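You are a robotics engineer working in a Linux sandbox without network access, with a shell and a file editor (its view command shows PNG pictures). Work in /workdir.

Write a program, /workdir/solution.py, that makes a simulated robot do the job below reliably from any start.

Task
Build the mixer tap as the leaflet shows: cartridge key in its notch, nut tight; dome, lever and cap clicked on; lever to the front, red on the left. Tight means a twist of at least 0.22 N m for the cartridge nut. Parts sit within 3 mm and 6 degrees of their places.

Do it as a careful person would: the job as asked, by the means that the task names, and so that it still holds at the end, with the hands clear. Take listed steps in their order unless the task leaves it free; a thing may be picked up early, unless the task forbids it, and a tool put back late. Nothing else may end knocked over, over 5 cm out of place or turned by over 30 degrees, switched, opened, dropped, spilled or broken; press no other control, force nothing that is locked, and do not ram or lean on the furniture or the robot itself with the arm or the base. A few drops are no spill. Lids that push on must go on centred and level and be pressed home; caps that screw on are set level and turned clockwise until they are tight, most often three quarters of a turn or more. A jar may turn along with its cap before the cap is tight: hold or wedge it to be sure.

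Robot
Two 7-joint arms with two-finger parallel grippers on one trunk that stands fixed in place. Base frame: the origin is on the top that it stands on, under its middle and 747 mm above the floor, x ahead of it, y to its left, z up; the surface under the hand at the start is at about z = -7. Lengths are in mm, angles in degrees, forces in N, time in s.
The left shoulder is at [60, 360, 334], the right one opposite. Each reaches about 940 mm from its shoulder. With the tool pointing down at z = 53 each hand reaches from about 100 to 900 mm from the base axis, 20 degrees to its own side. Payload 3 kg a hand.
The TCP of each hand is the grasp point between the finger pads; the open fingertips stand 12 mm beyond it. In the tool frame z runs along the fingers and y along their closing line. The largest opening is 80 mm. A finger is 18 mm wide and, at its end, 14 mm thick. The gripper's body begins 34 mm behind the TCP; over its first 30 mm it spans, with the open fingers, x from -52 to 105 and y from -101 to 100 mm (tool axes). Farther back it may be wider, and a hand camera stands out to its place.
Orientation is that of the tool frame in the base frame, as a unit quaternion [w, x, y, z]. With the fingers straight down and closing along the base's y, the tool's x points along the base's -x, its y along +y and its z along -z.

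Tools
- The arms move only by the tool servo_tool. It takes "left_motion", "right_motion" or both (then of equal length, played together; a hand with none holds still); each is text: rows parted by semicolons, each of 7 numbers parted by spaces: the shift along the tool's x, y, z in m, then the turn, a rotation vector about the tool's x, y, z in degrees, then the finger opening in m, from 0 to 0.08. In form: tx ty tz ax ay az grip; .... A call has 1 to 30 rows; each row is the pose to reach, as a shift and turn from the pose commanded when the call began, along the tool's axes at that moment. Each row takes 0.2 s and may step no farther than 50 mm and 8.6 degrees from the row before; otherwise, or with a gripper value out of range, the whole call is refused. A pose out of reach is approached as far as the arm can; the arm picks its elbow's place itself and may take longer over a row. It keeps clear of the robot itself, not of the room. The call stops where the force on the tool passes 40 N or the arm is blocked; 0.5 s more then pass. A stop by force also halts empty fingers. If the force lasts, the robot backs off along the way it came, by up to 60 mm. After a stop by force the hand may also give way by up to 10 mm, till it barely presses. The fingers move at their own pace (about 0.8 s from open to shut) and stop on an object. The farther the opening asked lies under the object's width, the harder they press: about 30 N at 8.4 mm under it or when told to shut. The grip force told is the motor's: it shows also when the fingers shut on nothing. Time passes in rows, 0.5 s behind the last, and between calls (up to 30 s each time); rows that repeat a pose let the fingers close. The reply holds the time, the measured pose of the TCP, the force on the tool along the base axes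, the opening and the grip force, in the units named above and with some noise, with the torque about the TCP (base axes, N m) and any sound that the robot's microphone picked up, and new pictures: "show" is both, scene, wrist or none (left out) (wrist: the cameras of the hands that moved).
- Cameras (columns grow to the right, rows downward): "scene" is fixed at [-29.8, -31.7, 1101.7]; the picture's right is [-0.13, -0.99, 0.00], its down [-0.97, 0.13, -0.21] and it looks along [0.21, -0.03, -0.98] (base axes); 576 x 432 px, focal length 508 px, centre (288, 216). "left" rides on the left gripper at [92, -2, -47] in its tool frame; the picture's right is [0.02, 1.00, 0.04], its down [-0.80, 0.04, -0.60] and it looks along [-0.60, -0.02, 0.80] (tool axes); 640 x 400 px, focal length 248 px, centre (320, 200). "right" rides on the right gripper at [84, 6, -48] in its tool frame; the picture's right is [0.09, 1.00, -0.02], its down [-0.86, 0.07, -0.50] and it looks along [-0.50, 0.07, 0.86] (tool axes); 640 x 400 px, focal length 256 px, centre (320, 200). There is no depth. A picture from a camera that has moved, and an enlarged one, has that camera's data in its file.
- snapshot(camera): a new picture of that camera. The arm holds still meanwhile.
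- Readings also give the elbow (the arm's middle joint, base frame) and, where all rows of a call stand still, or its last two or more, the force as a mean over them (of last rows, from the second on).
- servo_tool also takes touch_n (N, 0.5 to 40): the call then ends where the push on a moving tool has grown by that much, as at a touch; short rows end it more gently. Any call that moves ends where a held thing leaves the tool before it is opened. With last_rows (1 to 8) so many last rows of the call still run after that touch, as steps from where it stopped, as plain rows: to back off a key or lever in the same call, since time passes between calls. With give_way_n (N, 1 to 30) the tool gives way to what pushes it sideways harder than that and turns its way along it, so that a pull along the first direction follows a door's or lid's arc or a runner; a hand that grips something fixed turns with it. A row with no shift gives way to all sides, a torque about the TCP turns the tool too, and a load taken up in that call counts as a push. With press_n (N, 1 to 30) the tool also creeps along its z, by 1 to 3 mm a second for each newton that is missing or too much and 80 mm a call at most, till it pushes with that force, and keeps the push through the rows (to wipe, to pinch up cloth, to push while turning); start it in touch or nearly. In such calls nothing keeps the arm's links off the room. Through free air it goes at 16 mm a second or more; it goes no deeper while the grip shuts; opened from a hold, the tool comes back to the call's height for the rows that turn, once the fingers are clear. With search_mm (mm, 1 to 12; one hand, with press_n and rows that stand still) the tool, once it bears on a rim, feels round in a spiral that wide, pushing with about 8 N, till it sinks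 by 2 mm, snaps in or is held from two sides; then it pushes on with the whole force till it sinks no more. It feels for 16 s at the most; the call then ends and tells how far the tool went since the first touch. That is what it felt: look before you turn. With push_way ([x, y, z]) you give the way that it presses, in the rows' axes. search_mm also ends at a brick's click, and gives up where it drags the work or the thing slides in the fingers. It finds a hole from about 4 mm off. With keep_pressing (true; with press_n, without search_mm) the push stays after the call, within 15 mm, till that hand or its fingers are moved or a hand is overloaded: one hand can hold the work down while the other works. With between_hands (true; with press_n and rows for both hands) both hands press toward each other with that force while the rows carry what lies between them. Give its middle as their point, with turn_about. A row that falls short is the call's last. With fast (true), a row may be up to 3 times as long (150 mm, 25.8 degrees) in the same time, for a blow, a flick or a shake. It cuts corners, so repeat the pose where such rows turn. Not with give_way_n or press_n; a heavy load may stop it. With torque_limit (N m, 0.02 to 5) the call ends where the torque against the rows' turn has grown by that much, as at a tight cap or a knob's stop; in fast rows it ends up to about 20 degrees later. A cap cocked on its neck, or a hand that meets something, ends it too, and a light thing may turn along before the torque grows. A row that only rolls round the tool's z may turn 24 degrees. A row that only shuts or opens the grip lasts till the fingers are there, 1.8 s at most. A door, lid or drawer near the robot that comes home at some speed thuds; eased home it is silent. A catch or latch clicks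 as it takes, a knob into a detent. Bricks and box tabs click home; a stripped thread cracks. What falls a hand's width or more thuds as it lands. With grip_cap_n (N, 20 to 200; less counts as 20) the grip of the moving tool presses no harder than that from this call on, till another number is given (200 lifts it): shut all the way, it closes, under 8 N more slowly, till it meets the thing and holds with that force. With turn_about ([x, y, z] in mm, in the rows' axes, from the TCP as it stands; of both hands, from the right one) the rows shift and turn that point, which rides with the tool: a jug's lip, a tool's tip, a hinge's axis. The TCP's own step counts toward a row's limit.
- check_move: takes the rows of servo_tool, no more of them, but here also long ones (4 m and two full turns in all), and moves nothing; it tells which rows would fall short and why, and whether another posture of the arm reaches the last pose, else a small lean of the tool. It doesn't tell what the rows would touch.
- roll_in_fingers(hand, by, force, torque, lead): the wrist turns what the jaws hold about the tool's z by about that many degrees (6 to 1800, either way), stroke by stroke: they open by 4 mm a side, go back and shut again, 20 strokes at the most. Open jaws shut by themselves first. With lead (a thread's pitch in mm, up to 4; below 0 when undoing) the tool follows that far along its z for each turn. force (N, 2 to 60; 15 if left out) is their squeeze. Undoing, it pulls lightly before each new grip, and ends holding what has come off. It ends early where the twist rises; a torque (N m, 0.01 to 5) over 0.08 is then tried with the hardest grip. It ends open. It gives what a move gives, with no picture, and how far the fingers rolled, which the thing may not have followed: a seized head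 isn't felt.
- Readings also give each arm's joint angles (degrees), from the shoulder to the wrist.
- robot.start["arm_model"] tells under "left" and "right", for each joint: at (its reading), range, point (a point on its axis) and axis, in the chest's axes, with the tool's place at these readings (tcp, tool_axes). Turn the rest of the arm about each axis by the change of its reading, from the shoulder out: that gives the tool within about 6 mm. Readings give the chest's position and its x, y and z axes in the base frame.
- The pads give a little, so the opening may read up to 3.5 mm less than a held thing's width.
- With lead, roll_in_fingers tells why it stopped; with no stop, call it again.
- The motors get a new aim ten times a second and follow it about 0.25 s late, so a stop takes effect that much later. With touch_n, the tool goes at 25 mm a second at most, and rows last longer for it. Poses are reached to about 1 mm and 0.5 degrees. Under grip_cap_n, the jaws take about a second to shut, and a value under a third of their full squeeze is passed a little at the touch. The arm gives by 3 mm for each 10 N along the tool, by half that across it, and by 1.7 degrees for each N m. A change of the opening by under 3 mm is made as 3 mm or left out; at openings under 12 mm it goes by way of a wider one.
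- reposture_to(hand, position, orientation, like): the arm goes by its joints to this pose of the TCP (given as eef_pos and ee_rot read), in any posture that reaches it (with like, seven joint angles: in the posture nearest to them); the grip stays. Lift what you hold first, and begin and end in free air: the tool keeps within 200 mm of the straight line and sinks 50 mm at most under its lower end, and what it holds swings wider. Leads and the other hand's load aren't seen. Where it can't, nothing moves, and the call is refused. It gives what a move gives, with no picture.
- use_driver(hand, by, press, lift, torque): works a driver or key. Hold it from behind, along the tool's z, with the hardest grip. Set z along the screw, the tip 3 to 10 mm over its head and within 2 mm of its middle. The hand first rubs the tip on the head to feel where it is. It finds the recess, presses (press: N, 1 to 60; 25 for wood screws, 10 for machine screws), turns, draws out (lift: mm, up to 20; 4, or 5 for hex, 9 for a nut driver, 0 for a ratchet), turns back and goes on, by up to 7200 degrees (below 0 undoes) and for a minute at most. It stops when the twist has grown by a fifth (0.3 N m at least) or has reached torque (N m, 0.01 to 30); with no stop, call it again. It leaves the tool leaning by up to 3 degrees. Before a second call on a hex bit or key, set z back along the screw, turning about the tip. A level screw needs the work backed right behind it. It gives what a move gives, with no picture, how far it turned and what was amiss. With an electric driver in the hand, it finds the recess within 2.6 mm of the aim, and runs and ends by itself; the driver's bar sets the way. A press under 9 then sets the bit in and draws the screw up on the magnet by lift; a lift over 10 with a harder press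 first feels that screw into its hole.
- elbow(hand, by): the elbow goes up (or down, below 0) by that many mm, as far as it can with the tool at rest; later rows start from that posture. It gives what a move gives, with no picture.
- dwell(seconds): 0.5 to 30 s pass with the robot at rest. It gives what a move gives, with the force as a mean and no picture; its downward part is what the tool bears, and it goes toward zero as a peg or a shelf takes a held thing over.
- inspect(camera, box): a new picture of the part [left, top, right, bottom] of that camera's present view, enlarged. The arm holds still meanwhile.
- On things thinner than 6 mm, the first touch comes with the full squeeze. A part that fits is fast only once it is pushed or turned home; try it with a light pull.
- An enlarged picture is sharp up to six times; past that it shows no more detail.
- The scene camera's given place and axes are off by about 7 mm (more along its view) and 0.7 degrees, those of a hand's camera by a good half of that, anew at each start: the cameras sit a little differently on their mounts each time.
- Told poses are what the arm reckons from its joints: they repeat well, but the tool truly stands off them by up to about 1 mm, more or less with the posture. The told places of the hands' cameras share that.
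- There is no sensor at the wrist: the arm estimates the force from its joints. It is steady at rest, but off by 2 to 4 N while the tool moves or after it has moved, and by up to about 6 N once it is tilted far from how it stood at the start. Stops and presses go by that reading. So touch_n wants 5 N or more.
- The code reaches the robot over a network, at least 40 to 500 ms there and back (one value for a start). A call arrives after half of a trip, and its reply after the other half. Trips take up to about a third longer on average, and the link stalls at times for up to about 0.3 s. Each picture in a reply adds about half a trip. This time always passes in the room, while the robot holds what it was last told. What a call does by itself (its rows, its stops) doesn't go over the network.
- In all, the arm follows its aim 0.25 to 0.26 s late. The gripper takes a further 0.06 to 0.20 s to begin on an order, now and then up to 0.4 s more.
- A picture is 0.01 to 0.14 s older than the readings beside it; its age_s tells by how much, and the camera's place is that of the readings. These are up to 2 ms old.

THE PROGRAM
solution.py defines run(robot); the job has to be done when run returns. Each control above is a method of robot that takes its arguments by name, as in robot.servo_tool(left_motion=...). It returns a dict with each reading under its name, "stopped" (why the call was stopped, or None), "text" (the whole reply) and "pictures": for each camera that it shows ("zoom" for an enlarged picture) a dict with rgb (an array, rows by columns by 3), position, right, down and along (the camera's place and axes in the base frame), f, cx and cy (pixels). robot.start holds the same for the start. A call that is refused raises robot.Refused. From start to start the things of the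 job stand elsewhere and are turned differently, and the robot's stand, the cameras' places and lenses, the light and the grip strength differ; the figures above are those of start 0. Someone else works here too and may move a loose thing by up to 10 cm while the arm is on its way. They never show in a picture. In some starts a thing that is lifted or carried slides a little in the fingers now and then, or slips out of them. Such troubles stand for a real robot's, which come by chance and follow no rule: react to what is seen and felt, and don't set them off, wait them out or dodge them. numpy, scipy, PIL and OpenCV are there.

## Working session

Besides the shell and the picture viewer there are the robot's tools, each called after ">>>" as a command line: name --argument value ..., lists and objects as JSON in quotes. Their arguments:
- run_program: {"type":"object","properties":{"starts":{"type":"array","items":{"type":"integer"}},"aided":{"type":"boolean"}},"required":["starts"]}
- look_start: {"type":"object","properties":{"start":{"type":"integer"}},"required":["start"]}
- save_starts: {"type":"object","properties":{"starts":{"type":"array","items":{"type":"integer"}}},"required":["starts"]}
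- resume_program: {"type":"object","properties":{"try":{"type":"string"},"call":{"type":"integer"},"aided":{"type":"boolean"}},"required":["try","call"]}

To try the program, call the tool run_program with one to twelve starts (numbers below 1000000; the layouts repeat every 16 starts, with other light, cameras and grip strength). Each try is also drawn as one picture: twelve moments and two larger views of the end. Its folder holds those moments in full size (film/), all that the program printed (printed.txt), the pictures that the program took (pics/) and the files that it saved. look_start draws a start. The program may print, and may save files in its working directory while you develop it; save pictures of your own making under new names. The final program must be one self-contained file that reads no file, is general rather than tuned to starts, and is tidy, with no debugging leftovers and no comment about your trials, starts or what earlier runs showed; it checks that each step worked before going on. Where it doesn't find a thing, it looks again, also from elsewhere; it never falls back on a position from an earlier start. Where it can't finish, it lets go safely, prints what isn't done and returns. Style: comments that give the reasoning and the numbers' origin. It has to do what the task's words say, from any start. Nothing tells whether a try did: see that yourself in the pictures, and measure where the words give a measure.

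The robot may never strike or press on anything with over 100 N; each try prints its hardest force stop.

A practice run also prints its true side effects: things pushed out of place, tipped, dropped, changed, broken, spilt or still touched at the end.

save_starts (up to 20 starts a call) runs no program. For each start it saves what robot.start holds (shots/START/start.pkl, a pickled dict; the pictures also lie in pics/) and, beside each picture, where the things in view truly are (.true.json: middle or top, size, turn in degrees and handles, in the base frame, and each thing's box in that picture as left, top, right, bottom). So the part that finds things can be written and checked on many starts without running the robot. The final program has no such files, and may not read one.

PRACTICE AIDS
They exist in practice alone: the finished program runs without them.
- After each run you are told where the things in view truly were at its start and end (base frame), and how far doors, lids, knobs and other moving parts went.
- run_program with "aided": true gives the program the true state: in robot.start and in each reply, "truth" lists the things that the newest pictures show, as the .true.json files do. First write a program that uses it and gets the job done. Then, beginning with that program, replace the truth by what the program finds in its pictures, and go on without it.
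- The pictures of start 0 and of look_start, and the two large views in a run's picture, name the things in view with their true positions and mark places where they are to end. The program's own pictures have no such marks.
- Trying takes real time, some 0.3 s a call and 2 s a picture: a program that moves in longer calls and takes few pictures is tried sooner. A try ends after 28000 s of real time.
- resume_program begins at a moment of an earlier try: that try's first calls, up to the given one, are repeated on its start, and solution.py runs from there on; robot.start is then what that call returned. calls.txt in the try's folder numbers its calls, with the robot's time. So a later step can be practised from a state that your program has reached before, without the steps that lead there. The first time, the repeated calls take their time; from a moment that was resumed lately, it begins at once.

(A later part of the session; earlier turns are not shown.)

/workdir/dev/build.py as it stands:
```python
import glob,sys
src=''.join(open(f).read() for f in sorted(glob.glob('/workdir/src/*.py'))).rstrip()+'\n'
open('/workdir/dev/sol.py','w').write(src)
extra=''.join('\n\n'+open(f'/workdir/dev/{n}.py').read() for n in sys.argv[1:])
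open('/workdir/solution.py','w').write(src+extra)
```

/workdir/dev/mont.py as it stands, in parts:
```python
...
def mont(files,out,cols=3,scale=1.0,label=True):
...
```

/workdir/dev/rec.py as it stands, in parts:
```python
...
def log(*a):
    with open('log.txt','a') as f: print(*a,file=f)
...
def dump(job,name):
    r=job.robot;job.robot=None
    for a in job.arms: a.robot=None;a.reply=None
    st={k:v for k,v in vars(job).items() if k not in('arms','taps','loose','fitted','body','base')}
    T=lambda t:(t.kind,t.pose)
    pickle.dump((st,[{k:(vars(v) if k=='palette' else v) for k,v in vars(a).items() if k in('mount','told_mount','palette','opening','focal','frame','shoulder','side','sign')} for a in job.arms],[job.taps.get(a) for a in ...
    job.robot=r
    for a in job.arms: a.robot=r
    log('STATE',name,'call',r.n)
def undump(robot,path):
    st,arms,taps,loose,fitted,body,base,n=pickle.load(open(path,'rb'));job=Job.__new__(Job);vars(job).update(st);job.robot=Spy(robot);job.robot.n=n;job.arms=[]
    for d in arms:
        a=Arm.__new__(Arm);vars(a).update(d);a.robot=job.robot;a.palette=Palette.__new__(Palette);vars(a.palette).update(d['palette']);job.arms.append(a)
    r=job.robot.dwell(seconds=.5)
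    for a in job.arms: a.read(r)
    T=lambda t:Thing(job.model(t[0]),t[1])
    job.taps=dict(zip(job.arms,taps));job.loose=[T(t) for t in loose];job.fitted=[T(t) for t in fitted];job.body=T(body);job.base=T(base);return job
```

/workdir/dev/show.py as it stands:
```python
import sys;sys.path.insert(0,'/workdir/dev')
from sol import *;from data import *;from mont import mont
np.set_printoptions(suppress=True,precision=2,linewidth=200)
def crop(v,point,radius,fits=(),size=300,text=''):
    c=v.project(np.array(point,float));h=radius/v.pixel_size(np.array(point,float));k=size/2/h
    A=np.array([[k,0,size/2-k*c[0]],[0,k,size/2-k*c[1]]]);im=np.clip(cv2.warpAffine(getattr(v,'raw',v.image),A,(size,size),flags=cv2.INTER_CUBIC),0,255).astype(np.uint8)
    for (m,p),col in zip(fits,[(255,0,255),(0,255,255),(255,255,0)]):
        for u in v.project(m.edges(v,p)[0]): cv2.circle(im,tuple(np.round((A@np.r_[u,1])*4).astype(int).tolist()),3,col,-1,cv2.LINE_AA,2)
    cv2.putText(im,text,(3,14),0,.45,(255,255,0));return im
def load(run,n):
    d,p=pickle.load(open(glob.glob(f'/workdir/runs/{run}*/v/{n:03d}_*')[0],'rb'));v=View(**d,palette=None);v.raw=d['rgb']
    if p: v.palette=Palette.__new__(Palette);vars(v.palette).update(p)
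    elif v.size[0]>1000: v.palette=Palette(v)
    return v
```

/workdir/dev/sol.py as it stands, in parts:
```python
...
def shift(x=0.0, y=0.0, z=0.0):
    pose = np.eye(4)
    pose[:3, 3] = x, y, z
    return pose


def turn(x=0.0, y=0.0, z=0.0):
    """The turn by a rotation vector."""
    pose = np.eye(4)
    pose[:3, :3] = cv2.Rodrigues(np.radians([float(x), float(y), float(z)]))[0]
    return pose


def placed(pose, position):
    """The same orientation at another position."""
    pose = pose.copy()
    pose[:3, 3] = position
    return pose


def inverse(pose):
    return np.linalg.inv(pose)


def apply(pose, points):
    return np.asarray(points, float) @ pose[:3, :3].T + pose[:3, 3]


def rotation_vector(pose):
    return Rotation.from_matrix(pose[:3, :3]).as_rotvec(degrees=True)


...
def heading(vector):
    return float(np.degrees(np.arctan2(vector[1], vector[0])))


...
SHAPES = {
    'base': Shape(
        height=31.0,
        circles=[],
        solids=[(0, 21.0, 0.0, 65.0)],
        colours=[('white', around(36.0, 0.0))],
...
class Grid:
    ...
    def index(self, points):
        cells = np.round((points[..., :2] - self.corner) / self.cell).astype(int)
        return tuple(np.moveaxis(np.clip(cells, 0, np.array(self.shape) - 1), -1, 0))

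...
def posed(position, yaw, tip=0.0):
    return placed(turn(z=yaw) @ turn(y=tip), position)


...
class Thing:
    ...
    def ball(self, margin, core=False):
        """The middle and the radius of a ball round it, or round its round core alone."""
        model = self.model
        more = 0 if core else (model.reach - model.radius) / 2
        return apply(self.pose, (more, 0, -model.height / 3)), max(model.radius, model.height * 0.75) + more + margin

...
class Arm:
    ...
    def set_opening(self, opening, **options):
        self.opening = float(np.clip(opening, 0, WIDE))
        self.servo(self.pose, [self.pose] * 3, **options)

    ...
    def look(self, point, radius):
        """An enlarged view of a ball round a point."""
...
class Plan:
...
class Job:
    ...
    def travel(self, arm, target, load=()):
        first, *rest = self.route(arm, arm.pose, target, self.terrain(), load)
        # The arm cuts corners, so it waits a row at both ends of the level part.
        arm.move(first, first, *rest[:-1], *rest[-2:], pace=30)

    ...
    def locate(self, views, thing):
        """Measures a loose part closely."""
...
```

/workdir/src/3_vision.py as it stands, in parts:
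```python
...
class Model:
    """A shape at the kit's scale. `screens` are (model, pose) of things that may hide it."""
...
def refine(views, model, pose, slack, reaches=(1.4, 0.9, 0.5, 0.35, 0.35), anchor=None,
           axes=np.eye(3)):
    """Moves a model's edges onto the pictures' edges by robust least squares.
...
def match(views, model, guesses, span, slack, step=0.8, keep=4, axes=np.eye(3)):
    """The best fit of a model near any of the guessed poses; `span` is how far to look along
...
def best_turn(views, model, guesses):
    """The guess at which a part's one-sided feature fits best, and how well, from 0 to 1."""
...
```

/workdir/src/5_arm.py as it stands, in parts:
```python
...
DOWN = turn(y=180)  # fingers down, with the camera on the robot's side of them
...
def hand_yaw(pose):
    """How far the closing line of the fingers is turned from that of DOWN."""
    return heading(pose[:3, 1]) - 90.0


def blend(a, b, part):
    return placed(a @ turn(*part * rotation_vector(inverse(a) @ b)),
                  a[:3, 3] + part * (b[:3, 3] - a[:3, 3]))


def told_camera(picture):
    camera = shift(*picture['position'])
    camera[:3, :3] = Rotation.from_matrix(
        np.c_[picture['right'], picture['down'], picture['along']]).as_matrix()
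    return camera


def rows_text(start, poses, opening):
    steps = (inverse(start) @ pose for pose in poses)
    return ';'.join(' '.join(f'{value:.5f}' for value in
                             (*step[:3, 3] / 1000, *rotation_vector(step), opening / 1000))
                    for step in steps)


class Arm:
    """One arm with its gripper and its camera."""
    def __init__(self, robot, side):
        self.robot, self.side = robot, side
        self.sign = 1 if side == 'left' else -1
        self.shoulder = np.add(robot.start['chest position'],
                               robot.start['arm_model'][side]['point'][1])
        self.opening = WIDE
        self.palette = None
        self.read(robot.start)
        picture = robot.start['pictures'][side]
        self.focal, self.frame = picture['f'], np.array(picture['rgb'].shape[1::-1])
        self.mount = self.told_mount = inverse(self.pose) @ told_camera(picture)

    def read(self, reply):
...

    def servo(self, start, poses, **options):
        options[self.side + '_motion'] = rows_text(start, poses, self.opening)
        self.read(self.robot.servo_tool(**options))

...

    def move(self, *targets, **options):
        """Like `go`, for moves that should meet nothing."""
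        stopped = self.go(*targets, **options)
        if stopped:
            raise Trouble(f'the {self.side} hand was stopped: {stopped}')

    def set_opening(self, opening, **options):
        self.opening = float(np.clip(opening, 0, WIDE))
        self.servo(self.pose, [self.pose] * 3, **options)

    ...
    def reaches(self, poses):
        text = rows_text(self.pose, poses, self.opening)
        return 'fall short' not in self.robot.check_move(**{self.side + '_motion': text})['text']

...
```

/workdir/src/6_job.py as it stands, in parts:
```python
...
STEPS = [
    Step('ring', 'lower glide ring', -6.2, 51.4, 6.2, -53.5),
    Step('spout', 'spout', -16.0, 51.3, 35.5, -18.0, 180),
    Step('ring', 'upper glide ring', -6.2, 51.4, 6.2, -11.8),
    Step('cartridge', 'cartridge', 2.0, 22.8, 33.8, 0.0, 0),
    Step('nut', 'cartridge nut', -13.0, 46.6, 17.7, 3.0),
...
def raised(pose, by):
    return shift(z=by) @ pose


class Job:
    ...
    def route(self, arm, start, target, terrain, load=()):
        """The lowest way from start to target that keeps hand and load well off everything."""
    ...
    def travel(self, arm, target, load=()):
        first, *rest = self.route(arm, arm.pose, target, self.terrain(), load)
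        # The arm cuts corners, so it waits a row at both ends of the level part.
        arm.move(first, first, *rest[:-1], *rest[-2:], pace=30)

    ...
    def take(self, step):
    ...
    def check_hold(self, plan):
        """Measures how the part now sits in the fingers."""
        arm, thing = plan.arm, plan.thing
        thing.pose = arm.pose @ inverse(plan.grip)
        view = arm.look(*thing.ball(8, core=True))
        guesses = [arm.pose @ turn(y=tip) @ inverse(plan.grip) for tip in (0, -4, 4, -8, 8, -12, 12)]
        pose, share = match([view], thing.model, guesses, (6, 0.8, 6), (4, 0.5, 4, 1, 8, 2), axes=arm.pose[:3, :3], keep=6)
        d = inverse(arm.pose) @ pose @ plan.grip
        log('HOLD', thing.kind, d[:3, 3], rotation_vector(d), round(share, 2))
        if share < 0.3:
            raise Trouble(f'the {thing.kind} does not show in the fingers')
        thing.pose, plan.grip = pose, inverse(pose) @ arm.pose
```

```bash
cd /workdir && sed -n '/STATE 0/,/STATE 2/p' runs/015*/log.txt | cut -c1-135; python - <<'E'
import sys;sys.path.insert(0,'dev')
from show import *
mont([load('015',n).raw for n in(15,16,17,18,22,23,24,25)],'dev/m.png',4,.72)
E
```

```text
STATE 0 call 44
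 #45 check_move r 7   every row is in reach
 #46 s r 16  [253.0,258.7,88.1] w80.0 F[0,0,1] T[-0.25,-0.08,-0.11] q[74,36,-2,105,2,39,22] 
   view 15 take
LOCATE ring [253.1 258.8 22.1|y-0.0 l0.0] -> [252.7 259.3 21.5|y-0.0 l0.1] 0.98 0.9291515946388245
 #48 check_move r 6   every row is in reach
PLAN right 0 [252.7 259.3 27.3|y50.0 l0.1] -25
 #49 s r 3  [253.1,258.6,88.2] w60.0 F[0,0,1] T[-0.24,-0.09,-0.11] q[74,36,-2,105,2,39,22] 
 #50 s r 10 {'touch_n': 8} [253.5,260.5,39.7] w60.0 F[0,0,0] T[-0.14,-0.08,0.06] q[74,42,-1,103,2,35,22] 
 #51 s r 5 {'touch_n': 8} [252.9,258.4,27.3] w60.0 F[0,0,1] T[-0.09,-0.01,-0.19] q[74,44,-1,102,1,34,22] 
 #52 s r 3  [252.9,258.4,27.3] w50.5 F[0,0,1] T[-0.09,-0.02,-0.21] q[74,44,-1,102,1,34,22] 
   view 16 check_hold
HOLD ring [ 1.55 -0.76 -1.  ] [-0.02 -0.07 -0.  ] 0.9
 #54 s r 6  [252.6,258.8,47.0] w50.5 F[0,-2,-1] T[0.01,-0.07,-0.06] q[74,41,-1,103,1,36,22] 
 #55 s r 18  [366.2,7.7,121.7] w50.5 F[-1,0,0] T[-0.04,-0.24,-0.13] q[60,11,-9,142,3,28,23] 
   view 17 check_hold
HOLD ring [ 0.01 -0.04  0.03] [-0.04  0.06 -0.  ] 0.67
 #57 s r 4 {'touch_n': 8} [366.2,8.7,108.3] w50.5 F[0,0,0] T[-0.1,-0.05,-0.04] q[60,13,-9,141,4,26,23] 
 #58 s r 20 {'touch_n': 8} [364.6,7.3,69.7] w50.5 F[-3,-1,1] T[-0.31,0.19,-0.08] q[61,19,-9,141,9,21,19] 
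 #59 s r 2 {'touch_n': 8} [364.4,7.5,65.4] w50.5 F[-3,-1,2] T[-0.16,0.07,-0.08] q[61,19,-9,141,9,20,19] 
PUT ring None H -33.61 expected -33.961266650000034 xy err [-1.18 -0.51]
   view 18 check_hold
HOLD ring [-0.82 -0.    0.25] [-0.3   5.77  0.1 ] 0.45
H seen -33.54
 #61 s r 3  [364.4,7.5,65.3] w60.3 F[1,0,0] T[-0.15,0.01,-0.09] q[61,19,-9,141,9,20,19] 
 #62 s r 4  [364.8,7.7,119.1] w60.3 F[-1,0,0] T[-0.11,-0.11,-0.22] q[62,11,-11,142,5,28,22] 
 #63 s r 3  [364.8,7.8,119.0] w80.0 F[-1,0,0] T[-0.1,-0.11,-0.22] q[62,11,-11,142,5,28,22] 
   view 19 leave
LOCATE ring [364.7 7.6 40.8|y-24.9 l0.0] -> [365.0 7.4 40.5|y-24.9 l0.8] 0.47 0.15982793271541595
STATE 1 call 64
 #65 check_move r 8   every row is in reach
 #66 s r 15  [390.6,253.3,92.0] w80.0 F[0,-1,0] T[0.07,-0.15,-0.24] q[56,42,6,95,6,40,-21] 
   view 20 take
LOCATE spout [391.2 252.7 36.3|y-73.7 l8.4] -> [391.3 250.8 41.3|y-72.2 l18.5] 0.78 0.5106603503227234
 #68 check_move r 7   every row is in reach
 #69 s r 6  [390.9,251.1,97.6] w80.0 F[0,-1,1] T[0.05,-0.07,-0.16] q[48,44,12,90,13,50,-30] 
   view 21 take
LOCATE spout [391.3 250.8 41.3|y-72.2 l18.5] -> [391.5 250.6 41.4|y-72.6 l18.6] 0.78 0.6552047729492188
 #71 check_move r 7   every row is in reach
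PLAN right 4 [390.3 251.2 37.6|y79.7 l18.6] 185
 #72 s r 3  [391.0,251.1,97.8] w60.0 F[0,-1,0] T[0.06,-0.07,-0.16] q[48,44,12,90,13,50,-30] 
 #73 s r 8 {'touch_n': 8} [396.5,248.0,58.3] w60.0 F[1,1,1] T[-0.16,-0.1,-0.02] q[47,49,12,88,13,47,-32] 
 #74 s r 8 {'touch_n': 8} [390.2,251.3,37.8] w60.0 F[1,0,2] T[-0.14,-0.15,-0.03] q[48,51,13,88,12,45,-32] 
 #75 s r 3  [390.1,251.2,37.6] w50.8 F[1,0,2] T[-0.15,-0.13,-0.04] q[48,51,13,88,12,45,-32] 
   view 22 check_hold
HOLD spout [0.34 0.13 1.19] [ 0.02 -0.47 -1.46] 0.93
 #77 s r 6  [395.8,248.4,56.6] w50.5 F[1,0,-1] T[-0.08,0.08,-0.04] q[47,49,12,88,12,47,-32] 
 #78 s r 20  [385.6,95.8,123.5] w50.2 F[0,-1,-2] T[0.01,-0.27,0.03] q[73,22,-19,125,13,35,68] 
 #79 s r 12  [365.1,7.8,143.3] w50.2 F[1,0,-2] T[-0.14,-0.05,-0.08] q[73,8,-22,142,7,31,72] 
   view 23 check_hold
HOLD spout [-3.3   0.02  1.24] [ -0.14 -13.36  -1.17] 0.56
 #81 s r 4 {'touch_n': 8} [362.3,7.7,132.0] w50.2 F[1,-1,-2] T[-0.11,-0.07,-0.04] q[67,10,-18,139,28,38,53] 
 #82 s r 20 {'touch_n': 8} [363.3,8.6,113.2] w50.2 F[1,0,-1] T[-0.15,-0.06,0.02] q[66,14,-17,138,30,36,52] stopped in row 12 (right han
PUT spout stopped in row 12 (right hand): the force on the tool changed by as much as was asked; the commanded pose now lies on the row
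   view 24 check_hold
HOLD spout [ 4.44 -0.01 -0.38] [ 0.04 -4.31  0.21] 0.74
H seen 21.95
 #84 s r 3  [363.1,9.7,113.4] w60.3 F[0,0,1] T[-0.07,-0.07,0.07] q[66,14,-17,138,30,36,52] 
 #85 s r 1  [362.4,9.2,118.4] w60.3 F[0,0,0] T[-0.11,0.01,-0.19] q[66,13,-17,138,29,37,52] 
 #86 s r 3  [362.4,9.2,118.8] w80.0 F[0,0,1] T[-0.1,0.05,-0.21] q[66,13,-17,138,29,37,52] 
   view 25 leave
LOCATE spout [364.8 7.5 76.1|y-174.9 l0.0] -> [364.2 5.9 73.3|y-177.1 l6.1] 0.17 0.11020903289318085
the spout is not where it was seen
STATE 2 call 87
```

View /workdir/dev/m.png

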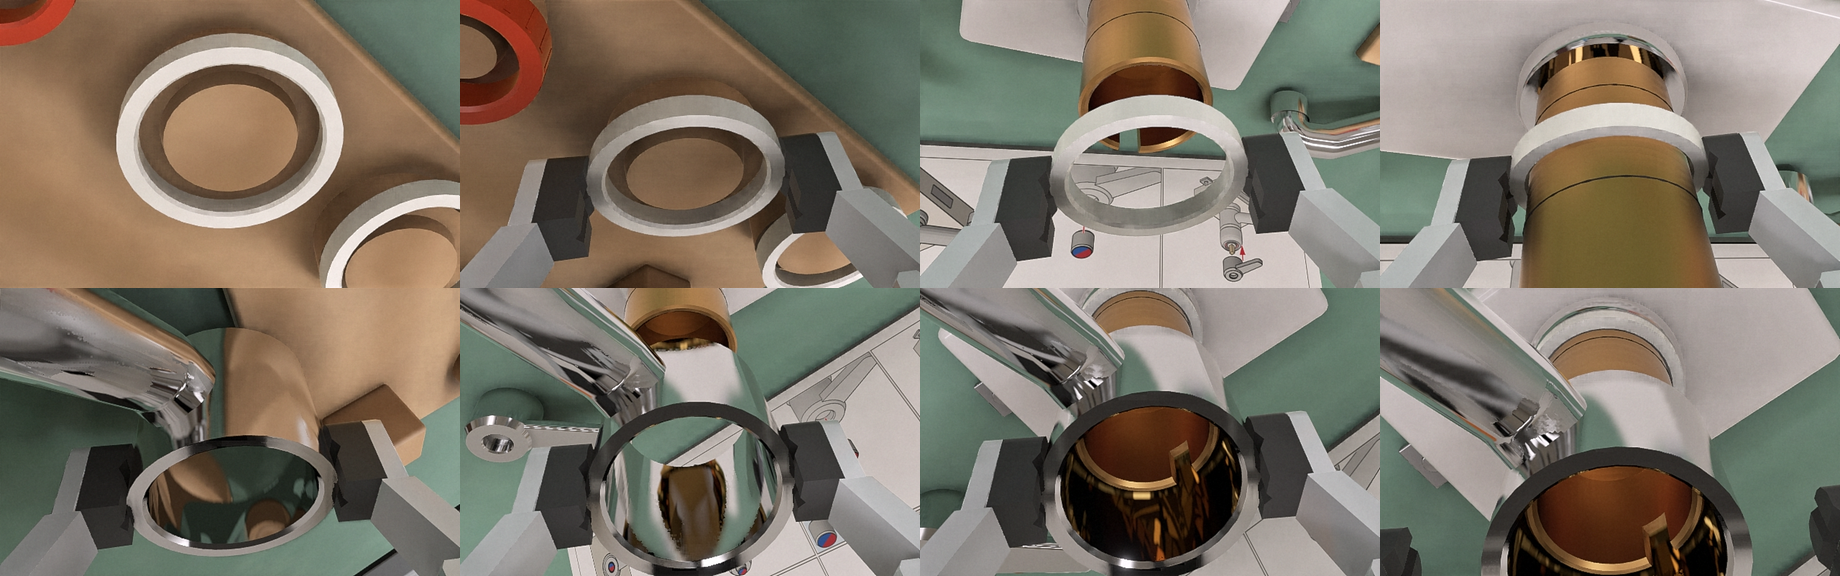

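```bash
cd /workdir && python - <<'E'
s=open('src/5_arm.py').read()
i=s.index('    def servo(');j=s.index('    def move(')
s=s[:i]+'''    def servo(self, poses, **options):
        """Plays poses as rows, and keeps track of the pose commanded, from which rows count."""
        options[self.side + '_motion'] = rows_text(self.aim, poses, self.opening)
        self.read(self.robot.servo_tool(**options))
        stopped = self.reply['stopped']
        if 'out of reach' in self.reply['text']:
            stopped = stopped or 'out of reach'
        if not stopped:
            self.aim = poses[-1]
        elif "row's line" in stopped:
            passed = [blend(a, b, part) for a, b in zip([self.aim, *poses], poses)
                      for part in np.linspace(0, 1, 21)]
            self.aim = min(passed, key=lambda pose: apart(pose, self.pose))
        if apart(self.aim, self.pose) > 12 or (stopped and "row's line" not in stopped):
            self.aim = self.pose
        return stopped

    def go(self, *targets, pace=40.0, **options):
        """Moves through the targets in straight lines, by `pace` mm a row. Returns why it
        stopped early, or None."""
        poses = []
        for a, b in zip((self.aim, *targets), targets):
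            step = inverse(a) @ b
            count = int(max(np.linalg.norm(step[:3, 3]) / pace,
                            np.linalg.norm(rotation_vector(step)) / 8.3)) + 1
            poses += [blend(a, b, (k + 1) / count) for k in range(count)]
        for rows in np.array_split(poses, -(-len(poses) // 20)):  # 20 rows: under half a turn
            stopped = self.servo(list(rows), **options)
            if stopped:
                return stopped
        return None

'''+s[j:]
s=s.replace("self.servo(self.pose, [self.pose] * 3, **options)","self.servo([self.aim] * 3, **options)")
s=s.replace("        self.read(robot.start)\n","        self.read(robot.start)\n        self.aim = self.pose\n")
s=s.replace("text = rows_text(self.pose, poses","text = rows_text(self.aim, poses")
s=s.replace('''def told_camera(''','''def apart(a, b):
    """How different two poses are; a degree counts as a millimetre."""
    step = inverse(a) @ b
    return float(np.linalg.norm([*step[:3, 3], *rotation_vector(step)]))


def told_camera(''')
open('src/5_arm.py','w').write(s)
s=open('src/6_job.py').read()
s=s.replace("self.route(arm, arm.pose, target","self.route(arm, arm.aim, target")
s=s.replace("for tip in (0, -4, 4, -8, 8, -12, 12)]","for tip in range(-30, 31, 3)]")
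open('src/6_job.py','w').write(s)
s=open('dev/rec.py').read()
s=s.replace("'shoulder','side','sign'","'shoulder','side','sign','aim'").replace("    for a in job.arms: a.read(r)\n","    for a in job.arms: a.read(r);a.aim=getattr(a,'aim',a.pose)\n")
s+='''_servo=Arm.servo
def servo(self,poses,**o):
    r=_servo(self,poses,**o);log('      err',(self.pose-self.aim)[:3,3],rotation_vector(self.pose@inverse(self.aim)));return r
Arm.servo=servo
'''
open('dev/rec.py','w').write(s)
E
cat > dev/x2.py <<'E'
def run(robot):
    job=undump(robot,'/workdir/runs/015_start14/state_1.pkl');step=STEPS[1]
    plan=job.take(step);arm=plan.arm;th=plan.thing;home=th.pose.copy();g0=arm.aim@inverse(plan.grip)@shift(z=-20)@plan.grip
    job.check_hold(plan);job.robot.dwell(seconds=3);job.check_hold(plan)
    arm.move(raised(arm.aim,40),pace=10);job.check_hold(plan);job.robot.dwell(seconds=3);job.check_hold(plan)
    a=arm.aim
    arm.move(placed(turn(z=hand_yaw(a))@DOWN,a[:3,3]));job.check_hold(plan);job.robot.dwell(seconds=3);job.check_hold(plan)
    a=arm.aim
    for d in [(0,0,30),(0,0,10),(0,0,5),(.5,0,5),(1,0,5),(1,.5,5),(1,1,5),(0,0,3),(0,0,1)]: arm.move(shift(*d)@a,pace=5)
    for d in [(0,0,30),(0,0,10),(0,0,5),(.5,0,5),(1,0,5),(0,0,1)]: arm.move(shift(*d)@a,pace=5,touch_n=8)
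    job.check_hold(plan)
E
python dev/build.py rec x2 guard
```

```text
(no output)
```

>>> resume_program --try "015_start14" --call 64 --aided true

```text
start 14: the program ran to its end; ended at 169 s after 41 calls; force stops 0; side effects: tap spout is still touched; picture: runs/016_start14/film.png
truly, at the start (base frame, mm): glide ring middle [247.0, 326.0, 18.0], turned 119.0 degrees; swivel spout middle [405.0, 203.0, 22.0], turned 19.0 degrees; glide ring middle [253.0, 259.0, 19.0], turned -88.0 degrees; mixer cartridge middle [157.0, -159.0, 30.0], turned -28.0 degrees; heat stop ring middle [255.0, 196.0, 20.0], turned 0.0 degrees; cartridge nut middle [244.0, 40.0, 7.0], turned 9.0 degrees; dome cover middle [366.0, -323.0, 11.0], turned 79.0 degrees; mixer lever middle [441.0, -130.0, 14.0], turned 152.0 degrees; red and blue index cap middle [281.0, -281.0, 4.0], turned -91.0 degrees; leaflet middle [615.0, 7.0, 130.0], turned -77.0 degrees; tap parts board middle [295.0, 261.0, 14.0], turned -88.0 degrees; pipe clips carton middle [703.0, -409.0, 34.0], turned -21.0 degrees; tap grease carton middle [628.0, 506.0, 17.0], turned -79.0 degrees
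truly, at the end (base frame, mm): glide ring middle [247.0, 325.0, 18.0], turned 119.0 degrees; swivel spout middle [418.0, 201.0, 80.0], turned 22.0 degrees; glide ring middle [365.0, 7.0, 38.0], turned -110.0 degrees; mixer cartridge middle [157.0, -159.0, 30.0], turned -28.0 degrees; heat stop ring middle [256.0, 195.0, 20.0], turned 0.0 degrees; cartridge nut middle [244.0, 40.0, 7.0], turned 9.0 degrees; dome cover middle [366.0, -323.0, 11.0], turned 79.0 degrees; mixer lever middle [441.0, -130.0, 14.0], turned 152.0 degrees; tap parts board middle [295.0, 260.0, 14.0], turned -88.0 degrees; leaflet middle [615.0, 7.0, 130.0], turned -77.0 degrees; tap grease carton middle [628.0, 506.0, 17.0], turned -79.0 degrees
```

```bash
cd /workdir && sed -n '/PLAN/,$p' runs/016*/log.txt | grep -v view | sed 's/ T\[.*//' | cut -c1-100; cat runs/016*/crash.txt
```

```text
PLAN right 0 [390.4 252.5 36.2|y79.6 l18.6] 185
 #73 s r 3  [390.9,252.3,94.8] w60.0 F[2,1,1]
      err [ 0.44 -0.53 -0.98] [ 0.14 -0.12  0.1 ]
 #74 s r 8 {'touch_n': 8} [397.4,249.8,56.2] w60.0 F[2,0,1]
      err [ 0.63  0.22 -0.84] [ 0.05 -0.36 -0.03]
 #75 s r 8 {'touch_n': 8} [390.8,252.7,35.3] w60.0 F[1,1,2]
      err [ 0.38  0.16 -0.94] [ 0.06 -0.38  0.05]
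 #76 s r 3  [391.0,252.2,35.3] w50.8 F[1,1,1]
      err [ 0.58 -0.34 -0.94] [-0.08 -0.03  0.01]
HOLD spout [ 0.39 -0.89  0.33] [ 0.44 -0.74 -1.13] 0.89
 #78 s r 5  [397.0,250.0,53.8] w50.5 F[0,1,0]
      err [ 0.46  0.55 -0.57] [-0.23 -0.09 -0.04]
HOLD spout [ 0.86 -0.08  0.01] [-0.99 -9.26 -0.38] 0.88
 #80 dwell r 1 {'seconds': 3} [396.9,249.9,53.6] w50.5 F[0,1,0]
HOLD spout [-0.   -0.02 -0.  ] [-0.12  0.01  0.15] 0.89
 #82 s r 4  [396.4,248.9,93.0] w50.2 F[0,-1,-1]
      err [-0.14 -0.55 -1.37] [-0.21 -0.08  0.03]
HOLD spout [0.45 0.02 0.18] [ 0.14 -6.43  0.14] 0.87
 #84 dwell r 1 {'seconds': 3} [396.6,249.1,93.3] w50.2 F[0,-1,-1]
HOLD spout [ 0.1   0.05 -0.05] [ 0.55  0.15 -1.71] 0.92
 #86 s r 3  [396.9,249.7,94.1] w50.2 F[1,-1,-2]
      err [ 0.36  0.25 -0.27] [-0.01 -0.16 -0.17]
HOLD spout [-0.01  0.02  0.02] [ 0.1  -0.07 -0.12] 0.92
 #88 dwell r 1 {'seconds': 3} [396.7,249.6,94.1] w50.2 F[1,-1,-2]
HOLD spout [-0.01 -0.    0.  ] [0.02 0.   0.03] 0.93
 #90 s r 7  [397.0,249.4,123.3] w50.2 F[1,0,-2]
      err [ 0.46 -0.05 -1.07] [-0.25 -0.06 -0.09]
 #91 s r 5  [396.9,249.9,103.4] w50.2 F[0,-1,-2]
      err [ 0.36  0.45 -0.97] [-0.18 -0.15 -0.09]
 #92 s r 2  [396.6,249.5,98.3] w50.2 F[0,-1,-1]
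      err [ 0.06  0.05 -1.07] [-0.18 -0.15 -0.09]
 #93 s r 1  [397.5,249.9,97.9] w50.2 F[0,-1,-1]
      err [ 0.46  0.45 -1.47] [-0.25 -0.06 -0.09]
 #94 s r 1  [397.5,249.9,98.1] w50.2 F[0,-1,-1]
      err [-0.04  0.45 -1.27] [-0.18 -0.15 -0.09]
 #95 s r 1  [397.5,249.9,98.0] w50.2 F[0,-1,-1]
      err [-0.04 -0.05 -1.37] [-0.18 -0.15 -0.09]
 #96 s r 1  [397.5,249.9,98.0] w50.2 F[0,-1,-1]
      err [-0.04 -0.55 -1.37] [-0.18 -0.15 -0.09]
 #97 s r 1  [396.7,249.7,96.3] w50.2 F[0,0,-2]
      err [ 0.16  0.25 -1.07] [-0.34 -0.13 -0.09]
 #98 s r 1  [396.5,249.4,94.7] w50.2 F[0,0,-2]
      err [-0.04 -0.05 -0.67] [-0.25 -0.06 -0.09]
 #99 s r 6 {'touch_n': 8} [396.8,249.0,123.4] w50.2 F[0,0,-2]
      err [ 0.26 -0.45 -0.97] [-0.25 -0.06 -0.09]
 #100 s r 5 {'touch_n': 8} [396.8,249.8,103.5] w50.2 F[1,-1,-1]
      err [ 0.26  0.35 -0.87] [-0.18 -0.15 -0.09]
 #101 s r 2 {'touch_n': 8} [396.7,249.5,98.8] w50.2 F[1,0,-1]
      err [ 0.16  0.05 -0.57] [-0.18 -0.15 -0.09]
 #102 s r 1 {'touch_n': 8} [397.3,249.2,98.1] w50.2 F[1,0,-1]
      err [ 0.26 -0.25 -1.27] [-0.18 -0.15 -0.09]
 #103 s r 1 {'touch_n': 8} [397.4,249.5,98.4] w50.2 F[1,0,-1]
      err [-0.14  0.05 -0.97] [-0.18 -0.15 -0.09]
 #104 s r 1 {'touch_n': 8} [396.4,249.2,94.0] w50.2 F[1,0,-2]
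      err [-0.14 -0.25 -1.37] [-0.25 -0.06 -0.09]
HOLD spout [ 0.03 -0.   -0.01] [-0.02 -0.01  0.01] 0.91cat: 'runs/016*/crash.txt': No such file or directory
```

```bash
cd /workdir
cat > dev/x2.py <<'E'
def run(robot):
    job=undump(robot,'/workdir/runs/015_start14/state_1.pkl');arm=job.arms[1];th=[t for t in job.loose if t.kind=='spout'][0]
    for name,g,w in [('tube42',shift(42,0,-11.5)@turn(z=180)@DOWN,30),('tube52',shift(52,0,-7.5)@turn(z=180)@DOWN,30),('hub0',shift(0,0,-6)@turn(z=180)@DOWN,60),('hub45',shift(0,0,-6)@turn(z=135)@DOWN,58)]:
        log('TEST',name)
        if th not in job.loose: job.loose.append(th)
        job.travel(arm,raised(th.pose@g,60));arm.set_opening(80);job.locate([arm.look(*th.ball(8))],th)
        home=th.pose.copy();arm.set_opening(w);arm.move(home@shift(z=25)@g,home@g,pace=5,touch_n=8);arm.set_opening(0)
        plan=Plan(0,arm,th,inverse(home)@arm.pose,0);job.check_hold(plan);log('grip',arm.reply['right_grip_force'],arm.width)
        arm.move(raised(home@g,60),pace=8);job.check_hold(plan);log('w',arm.width,arm.force)
        a=arm.aim;arm.move(placed(turn(z=hand_yaw(a))@DOWN,a[:3,3]),shift(x=-100)@a,a,pace=30);job.check_hold(plan)
        arm.go(home@g,pace=5,touch_n=8);arm.set_opening(w);arm.move(home@shift(z=40)@g);th.pose=home
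E
python dev/build.py rec x2 guard
```

```text
(no output)
```

>>> resume_program --try "015_start14" --call 64 --aided true

```text
start 14: the program ran to its end; ended at 209 s after 57 calls; force stops 0; side effects: none; picture: runs/017_start14/film.png
truly, at the start (base frame, mm): glide ring middle [247.0, 326.0, 18.0], turned 119.0 degrees; swivel spout middle [405.0, 203.0, 22.0], turned 19.0 degrees; glide ring middle [253.0, 259.0, 19.0], turned -88.0 degrees; mixer cartridge middle [157.0, -159.0, 30.0], turned -28.0 degrees; heat stop ring middle [255.0, 196.0, 20.0], turned 0.0 degrees; cartridge nut middle [244.0, 40.0, 7.0], turned 9.0 degrees; dome cover middle [366.0, -323.0, 11.0], turned 79.0 degrees; mixer lever middle [441.0, -130.0, 14.0], turned 152.0 degrees; red and blue index cap middle [281.0, -281.0, 4.0], turned -91.0 degrees; leaflet middle [615.0, 7.0, 130.0], turned -77.0 degrees; tap parts board middle [295.0, 261.0, 14.0], turned -88.0 degrees; pipe clips carton middle [703.0, -409.0, 34.0], turned -21.0 degrees; tap grease carton middle [628.0, 506.0, 17.0], turned -79.0 degrees
truly, at the end (base frame, mm): glide ring middle [247.0, 326.0, 18.0], turned 119.0 degrees; swivel spout middle [408.0, 205.0, 22.0], turned 16.0 degrees; glide ring middle [365.0, 7.0, 38.0], turned -110.0 degrees; mixer cartridge middle [157.0, -159.0, 30.0], turned -28.0 degrees; heat stop ring middle [256.0, 195.0, 20.0], turned 0.0 degrees; cartridge nut middle [244.0, 40.0, 7.0], turned 9.0 degrees; tap parts board middle [295.0, 260.0, 14.0], turned -88.0 degrees; leaflet middle [618.0, 3.0, 130.0], turned -78.0 degrees; tap grease carton middle [628.0, 506.0, 17.0], turned -79.0 degrees
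```

```bash
cd /workdir && grep -v '^ ' runs/017*/log.txt | cut -c1-120; cat runs/017*/crash.txt
```

```text
TEST tube42
LOCATE spout [391.2 252.7 36.3|y-73.7 l8.4] -> [391.2 257.0 35.0|y-74.1 l12.4] 0.42 0.6873761415481567
HOLD spout [ 0.31 -0.06  0.34] [0.14 3.27 0.01] 0.34
grip 28.8 20.9
HOLD spout [-0.91 -0.29 -1.34] [ 0.08 -0.5  -0.32] 0.42
w 20.9 [ 0.6  1.  -1. ]
HOLD spout [-1.19 -0.35 -4.73] [-0.08 -8.52 -0.51] 0.67
TEST tube52
LOCATE spout [391.2 257.0 35.0|y-74.1 l12.4] -> [395.5 252.4 39.1|y-75.6 l16.6] 0.76 0.8112765550613403
HOLD spout [-1.52  0.58 -4.75] [-0.71 -2.83  0.2 ] 0.62
grip 29.1 20.9
HOLD spout [-0.07  0.29 -0.2 ] [-0.78 -0.4  -0.24] 0.78
w 20.9 [ 0.8  0.4 -2.6]
HOLD spout [ 0.14 -0.41  4.24] [-0.03 -7.27 -0.46] 0.37
TEST hub0
LOCATE spout [395.5 252.4 39.1|y-75.6 l16.6] -> [395.7 254.1 39.0|y-76.6 l16.4] 0.7 0.6383931040763855
HOLD spout [ 0.35 -0.42  0.16] [ 0.74 -0.58 -0.24] 0.89
grip 29.3 51.3
HOLD spout [ 0.11  0.   -0.02] [-0.02  0.08  0.26] 0.86
w 51.3 [-0.2 -0.2 -1.5]
HOLD spout [-0.02 -0.    0.03] [-0.07 -0.05  0.  ] 0.86
TEST hub45
LOCATE spout [395.7 254.1 39.0|y-76.6 l16.4] -> [396.0 254.0 38.8|y-74.2 l16.4] 0.78 0.5351125597953796
HOLD spout [0.13 0.04 0.19] [ 0.35 -0.21 -2.15] 0.89
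grip 28.5 51.3
HOLD spout [ 0.03  0.   -0.  ] [ 0.   -0.02 -0.02] 0.9
w 51.3 [ 0.8 -1.  -1.3]
HOLD spout [ 0.01 -0.    0.  ] [-0.01 -0.    0.01] 0.9cat: 'runs/017*/crash.txt': No such file or directory
```

```bash
cd /workdir; ls runs/017*/v | tr '\n' ' '; python - <<'E'
import sys;sys.path.insert(0,'dev')
from show import *
ims=[];m=Model('spout',.997)
for n,g in((1,posed((391.4,250.7,41.3),-72,18.5)),(9,posed((395.7,254.1,39),-75,16.4)),(13,posed((396,254,38.8),-74.2,16.4))):
    v=load('017',n);p,q=refine([v],m,g,(3,3,3,3,3,3));print(p[:3,3],q,heading(p[:3,0]))
    ims.append(crop(v,apply(p,(50,0,0)),95,[(m,p)],620))
mont(ims,'dev/m.png',3)
E
```

```text
001_right_run.pkl 002_right_check_hold.pkl 003_right_check_hold.pkl 004_right_check_hold.pkl 005_right_run.pkl 006_right_check_hold.pkl 007_right_check_hold.pkl 008_right_check_hold.pkl 009_right_run.pkl 010_right_check_hold.pkl 011_right_check_hold.pkl 012_right_check_hold.pkl 013_right_run.pkl 014_right_check_hold.pkl 015_right_check_hold.pkl 016_right_check_hold.pkl [391.23 250.65  41.07] 0.3065729675529374 -71.84974376456964
[395.94 254.54  39.01] 0.3131931750451184 -75.38592574265346
[396.66 255.01  38.64] 0.3532715125813799 -75.5503336259303
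```

View /workdir/dev/m.png

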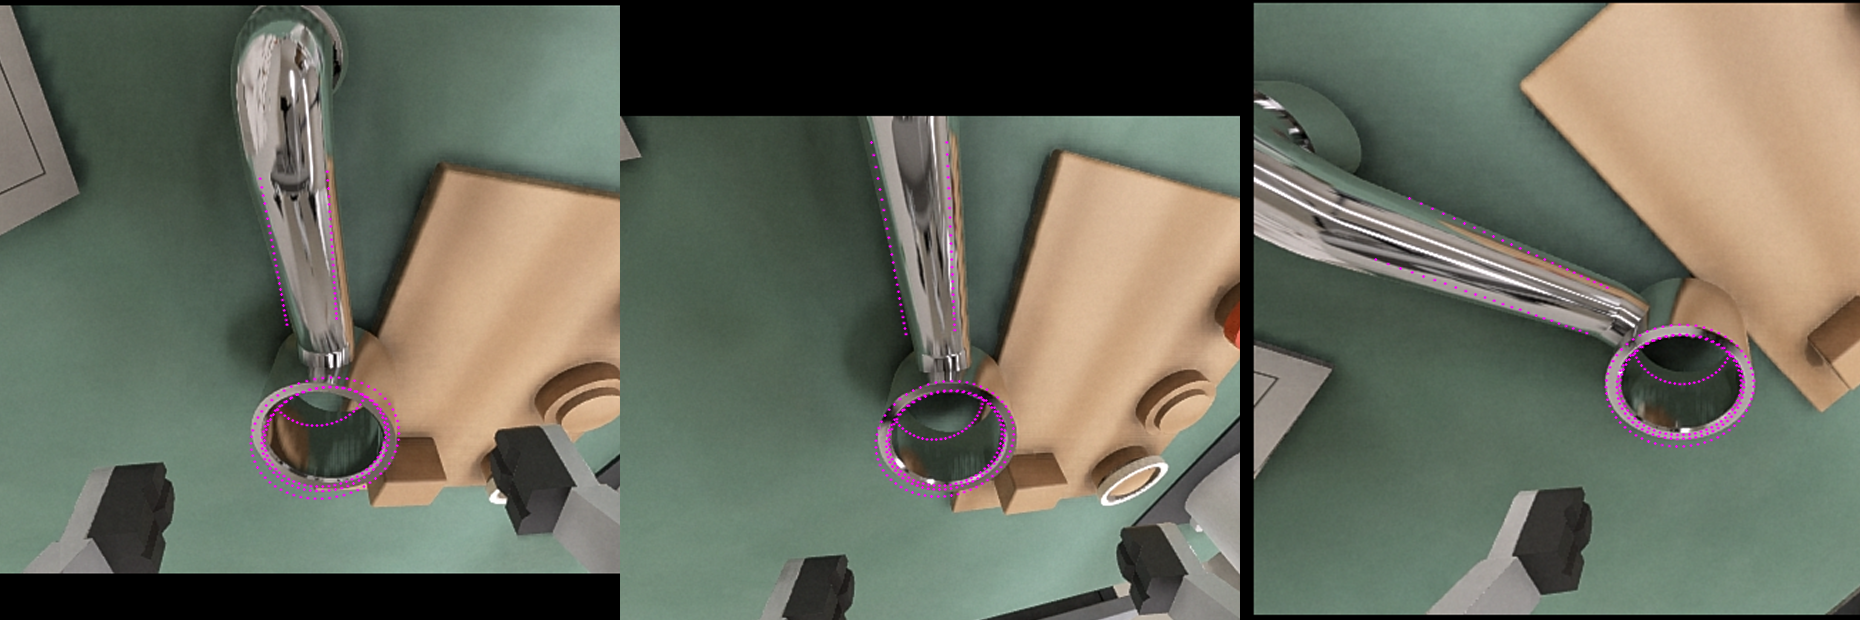

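```bash
cd /workdir && python - <<'E'
import sys,time;sys.path.insert(0,'dev')
from show import *
SHAPES['spout'].rods=[((38, 0, -16.9), (92, 0, 5.8), 10.4)]
ims=[];m=Model('spout',.997);r=Model('spout',.997,round_only=True)
for run,n,g in(('017',1,(391.2,252.7,36.3)),('017',9,(395.7,254.1,39)),('017',13,(396,254,38.8)),('015',20,(391.2,252.7,36.3)),('015',21,(391.2,252.7,36.3)),('017',5,(395,252,39))):
    v=load(run,n);t=time.time()
    p,q=match([v],r,[posed(g,-73)@turn(x,y) for x in range(-16,17,4) for y in range(0,21,4)],(5,5,7),(5,5,5,8,8,0),step=1.2,keep=8)
    p,me=best_turn([v],m,[p@turn(z=y) for y in np.arange(-15,15,.5)]);p,q2=refine([v],m,p,(2,2,2,2,2,20))
    print(p[:3,3],p[:3,2],round(q,2),round(q2,2),round(me,2),round(heading(p[:3,0]),1),round(time.time()-t,1))
    ims.append(crop(v,apply(p,(50,0,0)),85,[(m,p)],520))
mont(ims,'dev/m.png',3)
E
```

```text
[391.91 252.38  39.46] [ 0.29 -0.14  0.95] 0.83 0.81 0.97 -72.9 0.4
[395.57 254.27  38.76] [ 0.22 -0.17  0.96] 0.74 0.72 0.98 -75.6 0.5
[395.85 253.76  39.17] [ 0.23 -0.16  0.96] 0.77 0.67 0.96 -72.1 0.5
[391.56 252.17  39.93] [ 0.29 -0.14  0.95] 0.81 0.71 0.96 -70.0 0.5
[391.76 252.15  39.86] [ 0.29 -0.14  0.95] 0.79 0.69 0.94 -70.0 0.5
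[395.53 252.42  39.12] [ 0.23 -0.17  0.96] 0.83 0.84 0.98 -77.1 0.5
```

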